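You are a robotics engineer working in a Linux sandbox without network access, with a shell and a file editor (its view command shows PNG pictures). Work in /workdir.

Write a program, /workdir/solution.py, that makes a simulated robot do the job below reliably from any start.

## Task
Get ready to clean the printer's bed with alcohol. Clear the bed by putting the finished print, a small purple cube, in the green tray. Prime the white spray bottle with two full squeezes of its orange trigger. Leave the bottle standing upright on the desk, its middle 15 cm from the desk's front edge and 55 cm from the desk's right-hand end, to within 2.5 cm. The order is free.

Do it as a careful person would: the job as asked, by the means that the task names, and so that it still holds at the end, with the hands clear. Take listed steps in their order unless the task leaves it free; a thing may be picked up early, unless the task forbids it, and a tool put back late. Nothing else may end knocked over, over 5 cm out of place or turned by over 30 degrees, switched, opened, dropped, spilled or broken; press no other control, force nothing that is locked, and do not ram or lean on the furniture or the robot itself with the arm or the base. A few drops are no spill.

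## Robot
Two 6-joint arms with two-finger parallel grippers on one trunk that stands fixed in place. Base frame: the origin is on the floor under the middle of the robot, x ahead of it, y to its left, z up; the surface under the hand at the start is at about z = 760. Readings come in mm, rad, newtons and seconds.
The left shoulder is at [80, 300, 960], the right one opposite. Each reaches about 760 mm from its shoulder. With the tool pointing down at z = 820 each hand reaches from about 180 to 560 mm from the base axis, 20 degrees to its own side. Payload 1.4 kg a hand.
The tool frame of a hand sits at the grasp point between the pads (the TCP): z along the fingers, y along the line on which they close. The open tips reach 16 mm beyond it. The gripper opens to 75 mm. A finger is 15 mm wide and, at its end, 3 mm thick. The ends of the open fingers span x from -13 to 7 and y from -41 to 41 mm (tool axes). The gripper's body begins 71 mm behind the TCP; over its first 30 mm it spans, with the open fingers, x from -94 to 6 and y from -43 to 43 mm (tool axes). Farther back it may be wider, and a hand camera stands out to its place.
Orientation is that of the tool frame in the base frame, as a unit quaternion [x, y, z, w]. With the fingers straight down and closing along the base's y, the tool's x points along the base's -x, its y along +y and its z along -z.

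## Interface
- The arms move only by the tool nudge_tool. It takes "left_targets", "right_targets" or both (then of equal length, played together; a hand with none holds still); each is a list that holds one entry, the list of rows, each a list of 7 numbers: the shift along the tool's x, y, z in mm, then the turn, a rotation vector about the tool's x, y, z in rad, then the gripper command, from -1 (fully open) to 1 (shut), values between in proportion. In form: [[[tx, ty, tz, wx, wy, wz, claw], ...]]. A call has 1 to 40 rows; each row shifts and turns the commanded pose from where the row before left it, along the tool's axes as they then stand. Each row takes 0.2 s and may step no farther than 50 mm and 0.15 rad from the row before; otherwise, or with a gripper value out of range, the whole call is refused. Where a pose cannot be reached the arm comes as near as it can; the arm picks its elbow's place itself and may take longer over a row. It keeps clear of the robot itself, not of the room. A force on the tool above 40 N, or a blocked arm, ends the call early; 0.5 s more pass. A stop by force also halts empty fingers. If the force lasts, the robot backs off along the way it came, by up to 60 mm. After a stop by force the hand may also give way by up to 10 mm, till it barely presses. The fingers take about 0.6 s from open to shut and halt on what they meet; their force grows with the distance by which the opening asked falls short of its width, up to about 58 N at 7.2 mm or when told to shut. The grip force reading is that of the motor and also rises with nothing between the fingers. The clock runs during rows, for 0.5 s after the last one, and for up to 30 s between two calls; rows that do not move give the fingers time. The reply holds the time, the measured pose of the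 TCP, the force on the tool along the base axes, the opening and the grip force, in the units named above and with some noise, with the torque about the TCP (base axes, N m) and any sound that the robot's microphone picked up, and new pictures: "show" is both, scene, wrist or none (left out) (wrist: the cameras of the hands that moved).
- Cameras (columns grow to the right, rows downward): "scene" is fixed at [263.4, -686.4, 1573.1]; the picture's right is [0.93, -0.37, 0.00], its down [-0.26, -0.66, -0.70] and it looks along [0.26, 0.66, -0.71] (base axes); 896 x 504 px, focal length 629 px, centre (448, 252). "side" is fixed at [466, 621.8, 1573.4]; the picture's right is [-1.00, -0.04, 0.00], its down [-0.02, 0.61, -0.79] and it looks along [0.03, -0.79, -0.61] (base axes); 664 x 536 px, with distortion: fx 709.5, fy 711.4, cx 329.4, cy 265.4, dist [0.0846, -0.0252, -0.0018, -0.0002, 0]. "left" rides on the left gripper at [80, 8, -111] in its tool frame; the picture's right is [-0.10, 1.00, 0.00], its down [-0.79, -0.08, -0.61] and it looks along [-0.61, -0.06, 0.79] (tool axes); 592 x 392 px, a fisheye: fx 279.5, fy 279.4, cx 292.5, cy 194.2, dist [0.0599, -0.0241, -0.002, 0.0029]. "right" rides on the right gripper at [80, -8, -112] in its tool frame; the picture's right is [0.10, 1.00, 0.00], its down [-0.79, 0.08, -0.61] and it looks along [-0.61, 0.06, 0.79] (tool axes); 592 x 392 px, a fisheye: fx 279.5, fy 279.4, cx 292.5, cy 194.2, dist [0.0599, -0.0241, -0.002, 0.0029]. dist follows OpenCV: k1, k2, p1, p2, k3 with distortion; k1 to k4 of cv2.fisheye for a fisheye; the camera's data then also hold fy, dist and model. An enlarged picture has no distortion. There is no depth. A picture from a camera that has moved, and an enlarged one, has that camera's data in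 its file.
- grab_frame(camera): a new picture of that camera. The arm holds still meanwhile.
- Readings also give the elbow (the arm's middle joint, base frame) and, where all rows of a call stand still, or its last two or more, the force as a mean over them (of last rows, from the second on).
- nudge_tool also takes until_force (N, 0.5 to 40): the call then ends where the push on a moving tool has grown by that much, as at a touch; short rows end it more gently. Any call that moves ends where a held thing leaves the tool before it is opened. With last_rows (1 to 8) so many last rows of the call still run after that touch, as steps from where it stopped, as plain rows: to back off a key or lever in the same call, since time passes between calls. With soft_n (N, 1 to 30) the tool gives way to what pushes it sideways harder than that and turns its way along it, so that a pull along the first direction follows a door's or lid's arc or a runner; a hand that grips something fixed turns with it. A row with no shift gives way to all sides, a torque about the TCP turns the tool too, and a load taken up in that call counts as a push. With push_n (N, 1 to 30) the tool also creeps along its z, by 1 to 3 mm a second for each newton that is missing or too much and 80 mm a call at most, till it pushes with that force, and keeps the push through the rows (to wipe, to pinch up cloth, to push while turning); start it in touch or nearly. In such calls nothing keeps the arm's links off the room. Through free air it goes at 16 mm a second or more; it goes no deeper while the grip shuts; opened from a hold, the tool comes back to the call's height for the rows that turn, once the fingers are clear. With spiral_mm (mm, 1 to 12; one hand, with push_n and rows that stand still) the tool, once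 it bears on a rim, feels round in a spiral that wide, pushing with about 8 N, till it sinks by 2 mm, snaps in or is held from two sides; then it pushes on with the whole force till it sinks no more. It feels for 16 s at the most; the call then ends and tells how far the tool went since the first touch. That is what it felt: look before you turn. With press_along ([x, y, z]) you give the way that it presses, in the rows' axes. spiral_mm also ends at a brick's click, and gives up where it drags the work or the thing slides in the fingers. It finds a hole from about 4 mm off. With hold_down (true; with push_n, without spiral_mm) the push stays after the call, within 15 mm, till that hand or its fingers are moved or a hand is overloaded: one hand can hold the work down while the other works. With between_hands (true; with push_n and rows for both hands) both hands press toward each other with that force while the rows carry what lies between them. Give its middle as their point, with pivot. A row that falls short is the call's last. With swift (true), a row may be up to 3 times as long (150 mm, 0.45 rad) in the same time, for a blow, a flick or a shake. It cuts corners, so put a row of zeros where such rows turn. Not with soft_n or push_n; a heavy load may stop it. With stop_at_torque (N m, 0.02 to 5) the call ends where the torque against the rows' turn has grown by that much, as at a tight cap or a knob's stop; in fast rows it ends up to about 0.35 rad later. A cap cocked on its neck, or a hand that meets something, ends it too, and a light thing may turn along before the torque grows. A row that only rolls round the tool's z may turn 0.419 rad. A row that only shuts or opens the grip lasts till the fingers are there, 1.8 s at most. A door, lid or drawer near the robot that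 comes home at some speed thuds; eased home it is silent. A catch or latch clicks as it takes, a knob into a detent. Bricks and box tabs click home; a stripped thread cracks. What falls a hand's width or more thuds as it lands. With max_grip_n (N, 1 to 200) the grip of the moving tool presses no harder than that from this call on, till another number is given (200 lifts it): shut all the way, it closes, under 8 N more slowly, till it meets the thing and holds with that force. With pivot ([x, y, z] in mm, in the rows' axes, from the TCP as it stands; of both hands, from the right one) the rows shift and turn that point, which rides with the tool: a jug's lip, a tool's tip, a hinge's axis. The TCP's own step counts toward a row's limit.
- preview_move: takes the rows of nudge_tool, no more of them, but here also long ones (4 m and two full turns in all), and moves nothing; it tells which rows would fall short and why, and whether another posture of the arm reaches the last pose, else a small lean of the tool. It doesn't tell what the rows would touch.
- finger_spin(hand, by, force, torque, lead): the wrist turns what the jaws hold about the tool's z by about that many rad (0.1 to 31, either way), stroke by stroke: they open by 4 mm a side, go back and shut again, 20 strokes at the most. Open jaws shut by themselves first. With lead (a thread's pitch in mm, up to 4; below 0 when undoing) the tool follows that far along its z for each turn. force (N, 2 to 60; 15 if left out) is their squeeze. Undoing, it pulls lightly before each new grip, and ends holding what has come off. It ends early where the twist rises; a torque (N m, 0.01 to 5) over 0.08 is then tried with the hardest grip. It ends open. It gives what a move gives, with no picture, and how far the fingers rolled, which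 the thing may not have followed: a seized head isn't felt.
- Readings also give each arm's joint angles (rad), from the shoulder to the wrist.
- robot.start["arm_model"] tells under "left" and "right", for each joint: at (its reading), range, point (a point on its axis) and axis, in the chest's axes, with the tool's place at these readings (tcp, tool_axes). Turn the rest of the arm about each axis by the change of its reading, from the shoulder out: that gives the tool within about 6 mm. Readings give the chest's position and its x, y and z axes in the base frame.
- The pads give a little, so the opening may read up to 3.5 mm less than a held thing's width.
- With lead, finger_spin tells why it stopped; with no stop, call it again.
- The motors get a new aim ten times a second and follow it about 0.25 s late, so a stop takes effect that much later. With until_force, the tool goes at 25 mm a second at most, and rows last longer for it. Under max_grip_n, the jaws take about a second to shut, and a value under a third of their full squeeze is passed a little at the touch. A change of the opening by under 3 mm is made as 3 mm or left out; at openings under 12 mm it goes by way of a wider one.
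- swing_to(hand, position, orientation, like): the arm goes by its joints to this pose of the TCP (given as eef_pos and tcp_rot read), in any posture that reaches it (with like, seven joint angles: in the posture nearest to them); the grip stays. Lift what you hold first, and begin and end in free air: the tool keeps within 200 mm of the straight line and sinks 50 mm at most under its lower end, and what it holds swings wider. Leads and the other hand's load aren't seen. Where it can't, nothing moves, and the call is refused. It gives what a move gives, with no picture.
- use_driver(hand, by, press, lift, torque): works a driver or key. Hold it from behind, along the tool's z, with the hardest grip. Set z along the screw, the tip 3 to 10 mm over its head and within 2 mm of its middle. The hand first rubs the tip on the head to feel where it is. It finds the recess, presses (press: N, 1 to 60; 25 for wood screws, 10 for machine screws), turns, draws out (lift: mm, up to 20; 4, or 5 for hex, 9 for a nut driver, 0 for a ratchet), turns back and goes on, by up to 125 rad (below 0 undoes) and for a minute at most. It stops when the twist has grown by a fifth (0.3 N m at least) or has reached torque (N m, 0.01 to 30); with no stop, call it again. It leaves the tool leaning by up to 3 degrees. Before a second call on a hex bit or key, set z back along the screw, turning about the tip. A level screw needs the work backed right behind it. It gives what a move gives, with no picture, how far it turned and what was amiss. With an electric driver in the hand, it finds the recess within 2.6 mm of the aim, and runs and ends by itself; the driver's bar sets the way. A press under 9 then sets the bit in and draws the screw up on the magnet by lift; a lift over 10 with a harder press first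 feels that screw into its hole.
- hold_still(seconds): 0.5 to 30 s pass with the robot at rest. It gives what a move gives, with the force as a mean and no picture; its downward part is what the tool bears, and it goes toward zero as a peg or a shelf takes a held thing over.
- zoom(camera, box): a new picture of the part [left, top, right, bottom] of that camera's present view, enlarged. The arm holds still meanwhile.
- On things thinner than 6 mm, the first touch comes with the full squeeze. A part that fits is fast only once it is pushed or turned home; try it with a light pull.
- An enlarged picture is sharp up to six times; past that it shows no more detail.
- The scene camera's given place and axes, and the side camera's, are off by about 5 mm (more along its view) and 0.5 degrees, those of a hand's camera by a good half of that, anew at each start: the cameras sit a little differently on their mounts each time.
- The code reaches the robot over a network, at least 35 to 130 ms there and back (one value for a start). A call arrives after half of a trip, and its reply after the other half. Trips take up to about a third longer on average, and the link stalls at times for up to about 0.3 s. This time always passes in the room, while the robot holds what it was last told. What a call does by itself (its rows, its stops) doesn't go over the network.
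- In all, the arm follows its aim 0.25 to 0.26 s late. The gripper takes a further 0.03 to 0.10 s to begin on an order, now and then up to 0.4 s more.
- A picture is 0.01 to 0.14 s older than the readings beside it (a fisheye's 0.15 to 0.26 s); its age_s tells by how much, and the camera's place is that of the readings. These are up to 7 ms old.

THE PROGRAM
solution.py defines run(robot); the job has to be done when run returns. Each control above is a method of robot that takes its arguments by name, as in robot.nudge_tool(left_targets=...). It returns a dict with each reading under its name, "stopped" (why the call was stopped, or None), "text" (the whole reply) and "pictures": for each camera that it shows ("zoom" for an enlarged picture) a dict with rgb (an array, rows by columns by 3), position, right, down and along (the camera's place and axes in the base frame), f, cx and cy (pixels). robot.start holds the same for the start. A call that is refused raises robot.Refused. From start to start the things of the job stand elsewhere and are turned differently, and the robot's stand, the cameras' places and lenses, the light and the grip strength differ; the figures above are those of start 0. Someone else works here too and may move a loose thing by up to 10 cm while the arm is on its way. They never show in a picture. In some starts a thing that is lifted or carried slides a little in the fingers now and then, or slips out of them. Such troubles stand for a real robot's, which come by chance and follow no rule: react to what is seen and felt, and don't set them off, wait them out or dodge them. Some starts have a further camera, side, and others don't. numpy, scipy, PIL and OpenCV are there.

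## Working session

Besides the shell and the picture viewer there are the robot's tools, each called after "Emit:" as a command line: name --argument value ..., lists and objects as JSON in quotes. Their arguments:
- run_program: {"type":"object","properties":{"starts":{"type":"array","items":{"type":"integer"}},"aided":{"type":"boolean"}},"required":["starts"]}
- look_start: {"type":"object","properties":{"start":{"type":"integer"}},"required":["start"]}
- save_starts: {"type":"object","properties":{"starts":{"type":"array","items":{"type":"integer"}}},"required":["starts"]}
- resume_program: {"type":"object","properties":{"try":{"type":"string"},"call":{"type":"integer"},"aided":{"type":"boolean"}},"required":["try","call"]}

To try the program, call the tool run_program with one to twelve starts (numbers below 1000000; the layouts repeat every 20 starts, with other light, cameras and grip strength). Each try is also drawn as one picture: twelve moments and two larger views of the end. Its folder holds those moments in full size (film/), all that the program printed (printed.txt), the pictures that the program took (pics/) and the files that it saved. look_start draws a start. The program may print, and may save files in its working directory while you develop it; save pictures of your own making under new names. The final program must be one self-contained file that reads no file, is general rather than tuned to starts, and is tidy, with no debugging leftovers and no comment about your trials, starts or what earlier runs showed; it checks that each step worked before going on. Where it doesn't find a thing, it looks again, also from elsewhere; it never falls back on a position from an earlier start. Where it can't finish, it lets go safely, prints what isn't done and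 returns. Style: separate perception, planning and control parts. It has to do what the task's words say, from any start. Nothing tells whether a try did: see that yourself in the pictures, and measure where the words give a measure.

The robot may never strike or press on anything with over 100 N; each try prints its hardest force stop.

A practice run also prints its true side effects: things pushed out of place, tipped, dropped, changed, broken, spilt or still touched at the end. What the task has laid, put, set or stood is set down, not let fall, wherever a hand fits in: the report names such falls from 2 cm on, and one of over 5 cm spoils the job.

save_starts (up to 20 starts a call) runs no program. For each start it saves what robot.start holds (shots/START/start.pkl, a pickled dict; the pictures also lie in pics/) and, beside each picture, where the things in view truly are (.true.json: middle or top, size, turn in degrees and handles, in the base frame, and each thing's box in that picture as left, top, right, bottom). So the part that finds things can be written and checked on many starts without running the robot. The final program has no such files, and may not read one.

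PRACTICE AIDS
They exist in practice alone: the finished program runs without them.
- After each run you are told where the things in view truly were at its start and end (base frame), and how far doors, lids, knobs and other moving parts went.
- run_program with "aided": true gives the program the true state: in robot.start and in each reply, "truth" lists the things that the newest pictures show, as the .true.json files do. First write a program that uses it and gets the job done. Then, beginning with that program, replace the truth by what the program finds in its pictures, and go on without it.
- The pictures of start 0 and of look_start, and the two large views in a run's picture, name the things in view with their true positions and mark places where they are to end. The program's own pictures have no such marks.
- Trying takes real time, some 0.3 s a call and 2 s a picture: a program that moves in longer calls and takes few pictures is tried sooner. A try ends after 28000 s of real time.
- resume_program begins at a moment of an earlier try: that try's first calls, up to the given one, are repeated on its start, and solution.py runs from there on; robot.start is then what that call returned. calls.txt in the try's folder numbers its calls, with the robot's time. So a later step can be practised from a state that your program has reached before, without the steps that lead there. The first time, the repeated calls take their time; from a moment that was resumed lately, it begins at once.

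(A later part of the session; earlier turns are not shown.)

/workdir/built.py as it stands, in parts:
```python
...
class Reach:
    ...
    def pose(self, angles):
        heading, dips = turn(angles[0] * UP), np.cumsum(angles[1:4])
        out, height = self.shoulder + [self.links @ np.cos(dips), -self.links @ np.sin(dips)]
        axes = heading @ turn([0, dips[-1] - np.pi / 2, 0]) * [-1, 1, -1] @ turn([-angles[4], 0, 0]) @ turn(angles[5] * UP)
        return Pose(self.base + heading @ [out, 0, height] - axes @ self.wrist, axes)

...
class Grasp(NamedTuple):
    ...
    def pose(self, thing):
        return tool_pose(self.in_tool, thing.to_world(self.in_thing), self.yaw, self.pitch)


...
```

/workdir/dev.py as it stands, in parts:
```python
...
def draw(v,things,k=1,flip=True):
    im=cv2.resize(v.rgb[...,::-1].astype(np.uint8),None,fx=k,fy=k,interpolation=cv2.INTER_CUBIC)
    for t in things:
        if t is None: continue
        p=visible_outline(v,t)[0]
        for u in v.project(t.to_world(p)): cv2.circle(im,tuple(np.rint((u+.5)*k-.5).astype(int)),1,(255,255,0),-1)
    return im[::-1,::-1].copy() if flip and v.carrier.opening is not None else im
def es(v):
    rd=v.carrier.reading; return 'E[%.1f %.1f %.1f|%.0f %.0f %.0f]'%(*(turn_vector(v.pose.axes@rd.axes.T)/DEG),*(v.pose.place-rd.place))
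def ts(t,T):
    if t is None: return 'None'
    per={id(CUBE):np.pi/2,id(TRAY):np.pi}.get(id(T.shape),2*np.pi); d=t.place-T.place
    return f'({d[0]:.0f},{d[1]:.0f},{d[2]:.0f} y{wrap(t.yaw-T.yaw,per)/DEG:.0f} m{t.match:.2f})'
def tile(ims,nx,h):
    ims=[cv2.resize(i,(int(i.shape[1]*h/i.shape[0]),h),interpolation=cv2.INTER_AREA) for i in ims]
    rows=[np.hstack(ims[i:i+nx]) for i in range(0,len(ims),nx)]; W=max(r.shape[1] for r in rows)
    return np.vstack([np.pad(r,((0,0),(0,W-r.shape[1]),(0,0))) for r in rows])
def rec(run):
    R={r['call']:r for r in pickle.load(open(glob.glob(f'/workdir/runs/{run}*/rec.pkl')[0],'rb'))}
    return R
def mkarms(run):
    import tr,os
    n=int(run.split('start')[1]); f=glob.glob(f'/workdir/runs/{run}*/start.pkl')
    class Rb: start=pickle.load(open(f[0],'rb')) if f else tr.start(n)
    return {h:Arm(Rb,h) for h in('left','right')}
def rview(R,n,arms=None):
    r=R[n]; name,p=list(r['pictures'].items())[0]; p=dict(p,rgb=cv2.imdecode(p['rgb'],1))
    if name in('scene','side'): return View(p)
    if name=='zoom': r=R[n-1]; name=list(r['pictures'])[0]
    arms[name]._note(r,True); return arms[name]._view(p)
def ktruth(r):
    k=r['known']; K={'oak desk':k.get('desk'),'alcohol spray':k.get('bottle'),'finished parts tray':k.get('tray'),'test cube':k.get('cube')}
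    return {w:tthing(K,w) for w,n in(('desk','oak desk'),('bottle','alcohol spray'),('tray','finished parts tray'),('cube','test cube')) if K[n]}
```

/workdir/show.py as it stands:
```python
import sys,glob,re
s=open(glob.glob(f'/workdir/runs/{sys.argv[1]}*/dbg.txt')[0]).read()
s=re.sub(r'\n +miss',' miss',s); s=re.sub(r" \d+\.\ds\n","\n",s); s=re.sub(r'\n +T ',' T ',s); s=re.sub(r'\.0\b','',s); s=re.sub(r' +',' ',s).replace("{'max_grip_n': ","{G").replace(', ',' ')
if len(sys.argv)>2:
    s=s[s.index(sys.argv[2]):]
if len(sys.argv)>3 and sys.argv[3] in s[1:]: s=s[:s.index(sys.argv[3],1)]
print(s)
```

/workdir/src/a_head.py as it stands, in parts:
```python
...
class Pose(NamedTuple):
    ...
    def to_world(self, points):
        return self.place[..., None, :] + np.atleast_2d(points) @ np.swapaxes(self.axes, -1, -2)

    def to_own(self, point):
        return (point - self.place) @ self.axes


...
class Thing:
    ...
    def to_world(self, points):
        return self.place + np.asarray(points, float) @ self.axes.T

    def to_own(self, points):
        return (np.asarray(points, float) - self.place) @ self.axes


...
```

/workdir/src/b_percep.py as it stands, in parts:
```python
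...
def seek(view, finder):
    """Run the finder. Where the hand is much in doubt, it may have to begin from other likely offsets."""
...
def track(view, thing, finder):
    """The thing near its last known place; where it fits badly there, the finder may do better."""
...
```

```bash
cd /workdir && python show.py 014_start7 | sed 's/ sag ([^)]*)//' | cut -c1-200 | head -150
```

```text
 [0] find_mount (1.5 -1 -4)
 [0] find_mount (-3.8 0.7 1.9)
== raise_hands
 1 3.8 l n15 d(-154 -28 120) -> (328.8 270.8 1061.9) y-0 p50 F(3 1 3) w75.1 g0.1 miss (-1.2 0.8 1.9) 
 2 7.5 r n15 d(-92 110 122) -> (340.4 -189.8 1021.9) y0 p72 F(3 0 1) w75.1 g0 miss (-0.1 0.3 2.5) 
== get_bearings
== overview
 3 8.8 r n2 d(0 0 0) -> (340.5 -189.9 1021) y-0 p72 F(3 0 2) w14.4 g0.1 {G200} 
 [4] find_tray tray(521 -199 760) y160 m0.96 err(1 6 -0) y2 E(0.7 -2.5 -0.9)(1 0 5)
 [4] find_desk desk(349 -559 760) y3 m0.00 err(19 1 0) y3 E(0.7 -2.5 -0.9)(1 0 5)
 [4] fit tray(522 -206 760) y158 m0.96 err(2 -1 0) y-0 | desk(332 -562 760) y0 m0.89 err(2 -2 0) y0 E(0.7 -2.6 -3.2)(2 0 5)
 [4] find_bottle bottle(487 99 760) y271 m0.87 err(1 2 0) y1 E(1.8 -2.7 -3.2)(1 1 -1)
 [4] find_desk desk(329 -537 760) y-0 m0.00 err(-1 23 0) y-0 E(1.8 -2.7 -3.2)(1 1 -1)
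 [4] fit tray(521 -203 760) y158 m0.98 err(1 2 -0) y-0 | desk(332 -551 760) y-0 m0.87 err(2 9 -0) y-0 | bottle(490 100 760) y271 m0.87 err(4 4 0) y1 E(1.3 -3 -3.2)(1 1 2)
 GOAL miss seen (8.4 96.9) true (6 102)
== clear_bed
 5 15.2 r n2 d(0 0 0) -> (339.7 -190.4 1020.8) y0 p72 F(3 1 1) w75.1 g0 {G200} 
== inspect_tray
 [5] plan_path (421 -224 1010) c186 m16
 6 17 r n6 d(81 -23 -28) -> (420.8 -225.7 1002.8) y15 p84 F(-9 -1 -4) w75.1 g0 miss (1.7 -0.8 -2.6) 
 [7] find_tray tray(522 -207 760) y158 m0.99 err(2 -2 0) y-0 E(-0.5 -2.6 -3.2)(3 2 1)
 [8] zoom tray(521 -208 760) y158 m0.98 err(1 -3 0) y-0 E(-0.8 -2.5 -3.2)(3 2 -0)
 [8] shows_cube_in False
== inspect_cube
== search
 [9] find_cube cube(629 -214 908) y36 m1.00 err(8 -1 -0) y-0 E(-0.7 -3.1 -3.1)(3 2 2)
 [9] plan_path (515 -224 1005) c179 m16
 10 21.4 r n6 d(91 -3 13) -> (511.1 -224.2 998.2) y13 p63 F(7 2 4) w75.1 g0 miss (-1.7 2.2 -3.2) 
 [11] find_cube cube(629 -214 908) y35 m1.00 err(8 -1 -0) y-1 E(0.5 -2.6 -3.4)(3 2 5)
 [11] fit cube(624 -213 908) y35 m1.00 err(3 -0 -0) y-1 | bed(715 -249 908) y-0 m0.64 err(4 -0 0) y-0 E(0.7 -1.8 -3)(2 3 5)
 [12] zoom cube(626 -213 908) y36 m1.00 err(5 0 -0) y0 E(0.8 -2 -3)(2 3 5)
== pick_cube
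 [12] plan_cube_grasp (0 0 10) y33 p52
 [12] plan_path (611 -222 975) c36 m19
 13 25.1 r n7 d(96 21 -17) -> (608.5 -226.5 974.4) y35 p54 F(-14 -0 -5) w75.1 g0.1 T cube [634 -258 918] 127 tilt 0 miss (-0.6 -1.5 7) 
 14 25.9 r n1 d(0 0 0) -> (608.6 -226.5 974.6) y35 p54 F(-8 0 -2) w75.1 g0.1 T cube [647 -301 918] 128 tilt 0
 [15] find_cube cube(653 -301 908) y38 m1.00 err(6 0 0) y0 E(0.8 -0.8 -2.9)(2 3 6)
 [16] zoom cube(652 -301 908) y38 m1.00 err(5 0 0) y-0 E(0.8 -0.8 -2.8)(2 3 5)
!! SETBACK pick_cube the cube has moved as the hand came near
!! SETBACK clear_bed the cube has moved as the hand came near
== clear_bed
 17 28.1 r n2 d(0 0 0) -> (608.7 -226.6 974.6) y35 p54 F(-8 -0 -3) w75.1 g0.1 {G200} 
== inspect_tray
 [17] plan_path (420 -228 1010) c36 m18
 18 30.9 r n11 d(-172 39 84) -> (415.7 -230.9 1006.7) y15 p82 F(9 1 3) w75.1 g0 miss (-1.3 -0.4 -2.2) 
 [19] find_tray tray(519 -206 760) y158 m0.99 err(-1 -1 -0) y0 E(-0.7 -2.2 -2.9)(2 2 2)
 [20] zoom tray(520 -204 760) y158 m1.00 err(0 1 0) y0 E(-0.4 -2.3 -2.9)(3 2 0)
 [20] shows_cube_in False
== inspect_cube
== search
 [21] find_cube None E(-0.4 -2.3 -2.9)(3 2 0)
 [22] find_cube cube(645 -311 908) y37 m1.00 err(-2 -10 -0) y-1 E(0 0 -0)(-0 0 0)
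 [22] plan_path (530 -310 1005) c92 m21
 23 35.8 r n8 d(106 -98 10) -> (527.5 -313 999.1) y1 p63 F(-8 1 -4) w75.1 g0.1 miss (1.1 -0.4 -1.5) 
 [24] find_cube cube(656 -300 908) y39 m1.00 err(9 1 -0) y1 E(0.2 -2.8 -2.6)(3 3 6)
 [24] fit cube(655 -303 908) y38 m1.00 err(8 -2 -0) y0 | bed(718 -251 908) y0 m0.58 err(7 -2 0) y0 E(-0.1 -2.8 -3.6)(3 2 6)
 [25] zoom cube(653 -302 908) y37 m1.00 err(6 -1 -0) y-1 E(0.2 -2.6 -3.6)(3 2 5)
== pick_cube
 [25] plan_cube_grasp (0 0 10) y32 p45
 [25] plan_path (583 -312 990) (635 -313 975) c26 m21
 26 40.4 r n10 d(97 32 -18) -> (630.3 -315.1 966.6) y35 p46 F(-12 2 -3) w75.1 g0.1 miss (-2 0.9 -0.6) 
 [28] zoom cube(654 -300 908) y37 m0.99 err(7 1 0) y-1 E(1.2 -0.7 -3.1)(4 2 4)
 [28] again cube(654 -300 908) y37 m0.99 err(7 1 0) y-1 E(1.2 -0.7 -3.1)(4 2 4)
 29 42.7 r n3 d(9 8 -25) -> (640.3 -309.2 948.3) y35 p46 F(1 -2 2) w75.1 g0 miss (1.2 -0.2 2.1) 
 [31] zoom cube(654 -298 908) y37 m0.99 err(7 3 0) y-1 E(1.6 -0.9 -3)(4 1 4)
 [31] again cube(654 -298 908) y37 m0.99 err(7 3 0) y-1 E(1.6 -0.9 -3)(4 1 4)
 32 45.3 r n4 d(6 7 -24) -> (646.3 -303.3 924.9) y35 p47 F(-10 1 -2) w75.1 g0.1 miss (0.4 -1.3 2.3) 
 33 49.3 r n3 d(0 0 0) -> (647.1 -303.6 920.7) y35 p47 F(-7 1 -1) w19.6 g21.3 {G25} T cube [647 -303 918] 122 tilt 0
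 34 50.9 r n5 d(-13 -11 65) -> (631.6 -311 965.8) y35 p47 F(-2 1 -3) w19.6 g21.3 T cube [632 -308 962] 123 tilt 0 miss (0.5 -0.2 -5.1) 
 35 51.6 r n1 d(0 0 0) -> (631.6 -311 965.9) y35 p47 F(0 0 -2) w19.6 g21.4 
== put_cube
 [35] plan_cube_drop (-24 -3 14) y-33 p47
 [35] plan_path (526 -199 961) (526 -199 831) c8 m22
 36 57.9 r n17 d(15 151 -153) -> (522.8 -200.5 832.2) y-30 p49 F(-3 -0 1) w19.2 g20.8 T cube [523 -202 830] 58 tilt 1 miss (0.5 0.8 4.4) T cube [524 -202 827] 58 tilt 2
 [37] again tray(526 -203 760) y158 m0.93 err(6 2 -0) y-0 E(0.7 -3.8 -2.8)(3 3 6)
 38 60.1 r n4 d(13 -3 -22) -> (538 -203.4 811.7) y-31 p49 F(4 2 1) w19.2 g21.6 T cube [538 -202 807] 57 tilt 2 miss (4.9 0.3 1.8) 
 39 60.9 r n1 d(0 0 0) -> (539.1 -202.9 812.1) y-31 p49 F(0 0 2) w19.2 g21.1 T cube [540 -202 808] 57 tilt 2
 [40] again tray(526 -205 760) y158 m0.85 err(6 0 0) y-0 E(0.7 -3.6 -2.8)(4 3 6)
== set_cube_down
 41 63.2 r n4 d(-6 -9 -27) -> (534.6 -209.3 787.1) y-30 p50 F(0 1 2) w19.2 g21.1 T cube [535 -209 783] 57 tilt 1 miss (-4.1 0.6 -1.5) 
 42 64.5 r n3 d(12 -1 -7) -> (543.6 -212.1 778.1) y-30 p50 F(-2 -1 3) w19.2 g20.8 T cube [544 -211 774] 57 tilt 1 miss (1.4 0.1 1.8) 
 43 65.6 r n2 d(0 0 0) -> (544.1 -212.2 778.4) y-30 p50 F(-3 -1 0) w32.6 g0.1 {G200} T cube [544 -211 774] 57 tilt 0
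 44 67.2 r n5 d(-21 10 53) -> (520.6 -203.9 819.5) y-30 p51 F(4 2 -2) w32.6 g0.1 miss (-7.9 -0.9 -5.6) 
 45 68 r n1 d(0 0 0) -> (520.6 -203.9 819.4) y-30 p51 F(2 0 -2) w32.6 g0.1 
== clear_bed
 46 69.2 r n2 d(0 0 0) -> (521.3 -203.8 821.1) y-30 p51 F(4 2 -1) w75.1 g0.2 {G200} 
== inspect_tray
 [46] plan_path (525 -201 887) (425 -226 1010) c4 m17
 47 73.6 r n16 d(-2 -55 187) -> (423.4 -229.4 1011) y15 p82 F(-11 -0 -5) w75.1 g0.1 miss (2.2 -2.1 1.4) 
 [48] find_tray tray(521 -209 760) y158 m0.99 err(1 -4 -0) y0 E(-0.9 -2.3 -2.7)(4 2 2)
 [49] zoom tray(522 -207 760) y158 m0.99 err(2 -2 0) y0 E(-0.6 -2.3 -2.7)(5 2 0)
 [49] shows_cube_in True
 [49] plan_path (292 -231 1019) c172 m16
 50 77.5 r n8 d(-140 11 3) -> (287.5 -232.8 1022.3) y3 p74 F(4 0 3) w75.1 g0.1 miss (0.3 -0.4 1.1) 
== prime_bottle
 51 78.5 l n2 d(0 0 0) -> (328.3 270.3 1060.4) y-0 p50 F(0 1 1) w75.1 g0 {G200} 
 [51] plan_path (341 169 1006) c117 m91
 52 80.5 l n7 d(-10 -103 -60) -> (341.9 168.5 1003.9) y-25 p46 F(-1 2 -0) w75.1 g0.1 miss (0.9 -0.9 -2.1) 
 [53] find_bottle bottle(484 78 760) y265 m0.78 err(-2 -19 0) y-5 E(-2 2.4 -0.6)(-0 -2 -0)
 [53] find_bottle bottle(484 81 760) y267 m0.82 err(-2 -15 0) y-3 E(-2.2 2.1 0.4)(-1 -1 -2)
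 [53] plan_neck_grasp (15 0 168) y-3 p4
 [53] plan_path (394 71 913) c49 m32
 54 86.4 l n10 d(89 -86 -44) -> (388.2 74.9 918.8) y-2 p3 F(-0 2 3) w75.1 g0 miss (-0.4 1.8 1.2) 
 [55] again bottle(486 92 760) y269 m0.84 err(-0 -5 0) y-1 E(-3.4 0.4 0.1)(2 -1 -2)
 56 88.8 l n4 d(45 6 -6) -> (431.2 78.7 915.3) y-3 p4 F(-2 2 1) w75.1 g0.1 miss (-0.7 -1.1 -0.3) 
 [57] again bottle(485 94 760) y269 m0.90 err(-1 -2 0) y-1 E(-3.3 0.3 0.1)(1 0 -3)
 58 90.9 l n3 d(27 2 1) -> (459.3 77.5 916.8) y-4 p4 F(-3 2 1) w75.1 g0.1 miss (1.3 -2.7 0.8) 
 [59] again bottle(484 96 760) y269 m0.81 err(-2 -1 0) y-1 E(-3.3 0.2 0.1)(1 1 -2)
 60 93.3 l n4 d(20 2 -1) -> (478.3 80.5 914.4) y-3 p4 F(-3 1 2) w75.1 g0 miss (-1.2 1.3 -0.9) 
== squeeze
 61 94.5 l n2 d(0 0 0) -> (479.2 79.8 913.7) y-4 p4 F(-2 2 2) w62.9 g0.3 {G200} 
 62 96 l n3 d(0 0 0) -> (479.2 80.7 910.7) y-4 p4 F(-1 1 1) w0 g44.4 {G200} heard: click T bottle [667 166 782] 102 tilt 95
 63 98.4 l n5 d(0 0 0) -> (479.2 80.6 910.7) y-4 p4 F(-1 1 0) w62.9 g0.1 {G200} 
 64 99.6 l n2 d(0 0 0) -> (479.2 80.6 910.8) y-4 p4 F(-1 0 1) w75.1 g0 {G200} 
 66 101.9 l n4 d(0 0 0) -> (479.3 80.6 910.8) y-4 p4 F(-2 1 0) w75.1 g0.1 {G200} 
 67 103.8 l n6 d(-60 2 3) -> (421.2 84.3 910.1) y-3 p4 F(3 -4 -6) w75.1 g0.1 miss (-0.1 -0.1 -0.3) 
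!! SETBACK prime_bottle the bottle has moved as the hand came near
== prime_bottle
 68 104.8 l n2 d(0 0 0) -> (420.9 84.2 910.6) y-3 p4 F(1 -1 -3) w75.1 g0 {G200} 
 [68] plan_path (379 126 957) (336 167 1006) c22 m34
 69 108.3 l n12 d(-19 80 121) -> (336.2 167.4 1007.9) y-28 p46 F(-1 -0 -1) w75.1 g0.1 miss (0.9 -1.3 -1.4) 
 [70] find_bottle None E(-2.5 1.2 2.4)(1 -2 -3)
 [70] find_bottle None E(1 8 2.6)(3 -3 0)
 [70] find_bottle None E(1.8 2.9 6.2)(3 -1 -1)
 [70] find_bottle None E(-2.2 -3.6 6.2)(-0 0 -5)
 [70] find_bottle None E(-6 -5.7 2.3)(-3 -0 -7)
 [70] find_bottle None E(-6.5 -1.3 -1.5)(-2 -2 -5)
 [70] find_bottle None E(-3.6 5.8 -1.2)(2 -4 -1)
== search
 [71] find_bottle None E(-2.5 1.2 2.4)(1 -2 -3)
 [71] find_bottle None E(0.9 8 2.6)(3 -3 0)
 [71] find_bottle None E(1.8 2.9 6.2)(3 -1 -1)
 [71] find_bottle None E(-2.2 -3.6 6.2)(-0 0 -5)
 [71] find_bottle None E(-6 -5.7 2.3)(-3 -0 -7)
 [71] find_bottle None E(-6.5 -1.3 -1.5)(-2 -2 -5)
 [71] find_bottle None E(-3.6 5.8 -1.2)(2 -4 -1)
 [72] find_bottle None E(0 0 0)(0 0 0)
 [73] find_bottle None E(0 0 0)(0 0 0)
 [73] plan_path (409 195 1063) c90 m24
 74 129.5 l n6 d(78 33 44) -> (405.4 196.7 1068.5) y-20 p71 F(-8 2 -6) w75.1 g0 miss (-0.8 -0.1 1) 
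 [75] find_bottle None E(-1.7 0.5 3.4)(3 -1 -4)
 [75] find_bottle None E(0.7 7.7 3.5)(-2 -0 -9)
 [75] find_bottle None E(4.7 2 5.3)(0 -2 -6)
 [75] find_bottle None E(1.8 -5 5.6)(4 -3 -1)
 [75] find_bottle None E(-4.1 -6.8 3.3)(5 -2 1)
 [75] find_bottle None E(-7.7 -1.9 1.2)(5 -1 -1)
 [75] find_bottle None E(-5.9 5.5 1.6)(1 0 -6)
 [75] plan_path (525 230 1032) c60 m24
 76 141.9 l n8 d(118 42 -21) -> (520.3 228.5 1037.5) y-11 p61 F(-4 1 -1) w75.1 g0 miss (-1.6 -1 0.7) 
 [77] find_bottle None E(-2.2 0.3 3.1)(3 0 -5)
```

View /workdir/runs/014_start7/film.png

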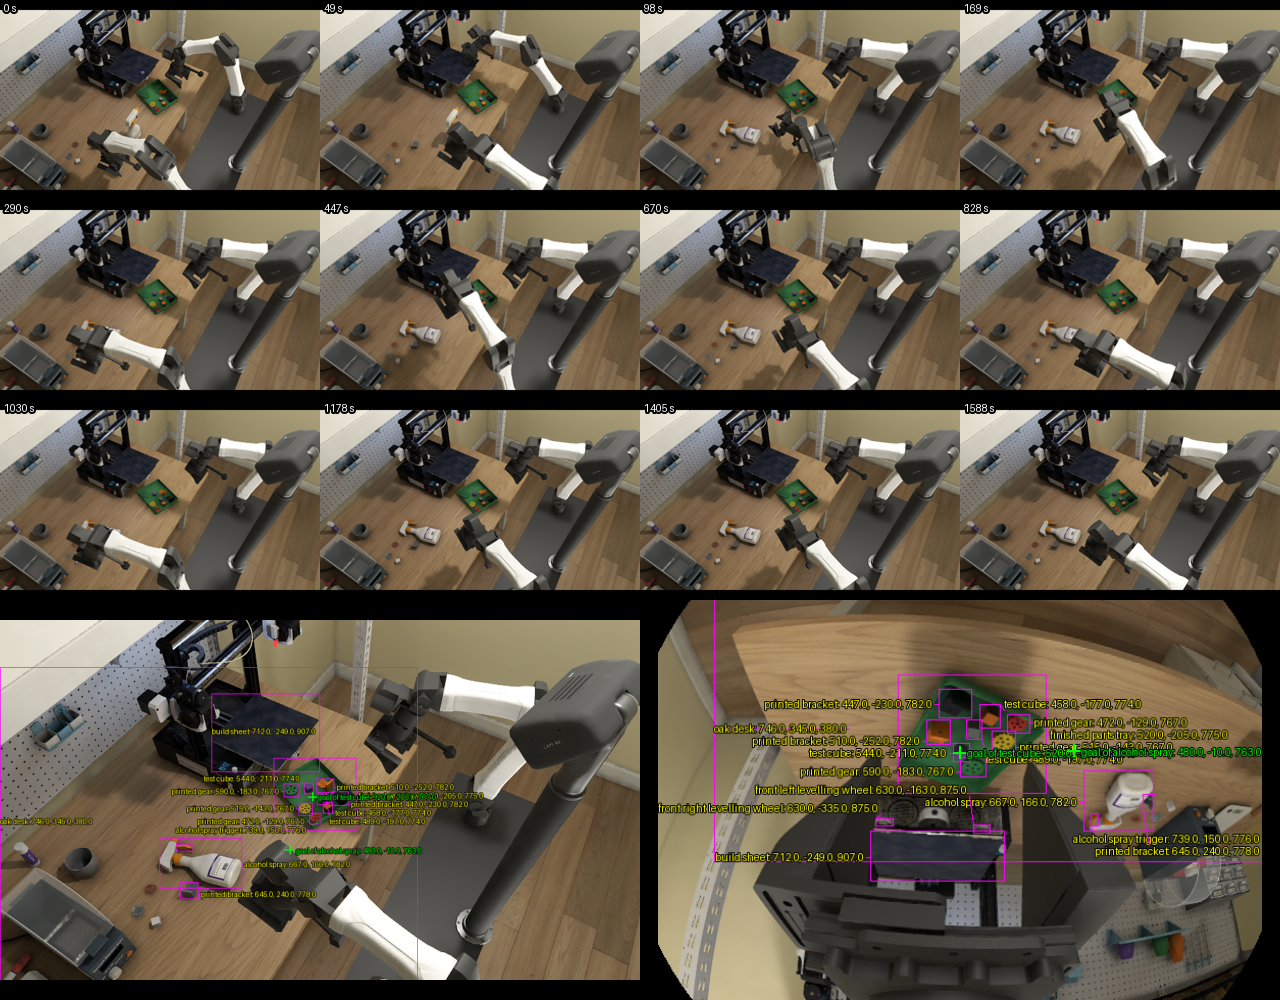

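```bash
cd /workdir && cat dev.py | head -80; ls runs/014_start7/pics | head -40
```

```text
import glob,pickle,sys,types
def build(parts='ab'):
    return ''.join(open(f).read() for f in sorted(glob.glob('/workdir/src/*.py')) if f.split('/')[-1][0] in parts)
open('/workdir/built.py','w').write(build('abcde'))
from built import *
def load(n,run='005'):
    D={}; last=None
    for r in pickle.load(open(f'/workdir/runs/{run}_start{n}/log.pkl','rb')):
        if 'left_eef_pos' in r: last=r
        if 'tag' in r: D[r['tag']]={**last,**r}
    return D
def hview(D,tag):
    r=D[tag]; b=D[tag.replace('_z','')]; h=list(b['pictures'])[0]
    return View(list(r['pictures'].values())[0],(np.array(b[h+'_eef_pos']),Rotation.from_quat(b[h+'_tcp_rot']).as_matrix()),b[h+'_gripper_width'])
def tthing(k,what):
    if what=='cube': t=k['test cube']; return Thing(CUBE,np.array(t['centre'])-[0,0,10],t['yaw']*DEG,t['centre'][2]-10)
    if what=='tray': t=k['finished parts tray']; return Thing(TRAY,np.array(t['centre'])-[0,0,15],t['yaw']*DEG)
    if what=='desk': t=k['oak desk']; return Thing(DESK,np.array(t['centre'])+[-416,-905,380.],0)
    if what=='bed': t=k['oak desk']; return Thing(BED,np.array(t['centre'])+[-35,-594,528.],0,908.)
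    if what=='bottle':
        t=k['alcohol spray']; a=t['yaw']*DEG; return Thing(BOTTLE,np.r_[t['centre'][0]+9.5*np.cos(a),t['centre'][1]+9.5*np.sin(a),760.],a-np.pi)
def draw(v,things,k=1,flip=True):
    im=cv2.resize(v.rgb[...,::-1].astype(np.uint8),None,fx=k,fy=k,interpolation=cv2.INTER_CUBIC)
    for t in things:
        if t is None: continue
        p=visible_outline(v,t)[0]
        for u in v.project(t.to_world(p)): cv2.circle(im,tuple(np.rint((u+.5)*k-.5).astype(int)),1,(255,255,0),-1)
    return im[::-1,::-1].copy() if flip and v.carrier.opening is not None else im
def es(v):
    rd=v.carrier.reading; return 'E[%.1f %.1f %.1f|%.0f %.0f %.0f]'%(*(turn_vector(v.pose.axes@rd.axes.T)/DEG),*(v.pose.place-rd.place))
def ts(t,T):
    if t is None: return 'None'
    per={id(CUBE):np.pi/2,id(TRAY):np.pi}.get(id(T.shape),2*np.pi); d=t.place-T.place
    return f'({d[0]:.0f},{d[1]:.0f},{d[2]:.0f} y{wrap(t.yaw-T.yaw,per)/DEG:.0f} m{t.match:.2f})'
def tile(ims,nx,h):
    ims=[cv2.resize(i,(int(i.shape[1]*h/i.shape[0]),h),interpolation=cv2.INTER_AREA) for i in ims]
    rows=[np.hstack(ims[i:i+nx]) for i in range(0,len(ims),nx)]; W=max(r.shape[1] for r in rows)
    return np.vstack([np.pad(r,((0,0),(0,W-r.shape[1]),(0,0))) for r in rows])
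def rec(run):
    R={r['call']:r for r in pickle.load(open(glob.glob(f'/workdir/runs/{run}*/rec.pkl')[0],'rb'))}
    return R
def mkarms(run):
    import tr,os
    n=int(run.split('start')[1]); f=glob.glob(f'/workdir/runs/{run}*/start.pkl')
    class Rb: start=pickle.load(open(f[0],'rb')) if f else tr.start(n)
    return {h:Arm(Rb,h) for h in('left','right')}
def rview(R,n,arms=None):
    r=R[n]; name,p=list(r['pictures'].items())[0]; p=dict(p,rgb=cv2.imdecode(p['rgb'],1))
    if name in('scene','side'): return View(p)
    if name=='zoom': r=R[n-1]; name=list(r['pictures'])[0]
    arms[name]._note(r,True); return arms[name]._view(p)
def ktruth(r):
    k=r['known']; K={'oak desk':k.get('desk'),'alcohol spray':k.get('bottle'),'finished parts tray':k.get('tray'),'test cube':k.get('cube')}
    return {w:tthing(K,w) for w,n in(('desk','oak desk'),('bottle','alcohol spray'),('tray','finished parts tray'),('cube','test cube')) if K[n]}
000_left.json
000_left.png
000_right.json
000_right.png
000_scene.json
000_scene.png
000_side.json
000_side.png
005_right.json
005_right.png
009_right.json
009_right.png
010_zoom.json
010_zoom.png
011_right.json
011_right.png
014_right.json
014_right.png
015_zoom.json
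015_zoom.png
018_right.json
018_right.png
020_zoom.json
020_zoom.png
023_right.json
023_right.png
024_zoom.json
024_zoom.png
026_right.json
026_right.png
027_scene.json
027_scene.png
029_right.json
029_right.png
030_zoom.json
030_zoom.png
033_right.json
033_right.png
034_zoom.json
034_zoom.png
```

```bash
cd /workdir && cat > t33.py <<'E'
from dev import *
R=rec('014_start7'); arms=mkarms('014_start7')
ims=[]; b=None
for n in 53,55,57,59:
    v=rview(R,n,arms); T=ktruth(R[n])['bottle']
    b=seek(v,find_bottle) if b is None else track(v,b,find_bottle); arms['left'].belief=v.belief
    print(n,ts(b,T),es(v),'axis in tool',v.pose.to_own(b.to_world([0,0,168])).round(1))
    ims.append(draw(v,[b],2))
cv2.imwrite('pics/a.png',tile(ims,2,600))
E
python t33.py
```

```text
53 (-2,-15,0 y-3 m0.82) E[-2.2 2.1 0.4|-1 -1 -2] axis in tool [-70.7 -16.3 168. ]
55 (-0,-5,0 y-1 m0.84) E[-3.4 0.4 0.1|2 -1 -2] axis in tool [-17.7  20.5  94.2]
57 (-1,-2,0 y-1 m0.90) E[-3.3 0.3 0.1|1 0 -3] axis in tool [-19.2  18.1  51. ]
59 (-2,-1,0 y-1 m0.81) E[-3.3 0.2 0.1|1 1 -2] axis in tool [-15.1  18.3  22.4]
```

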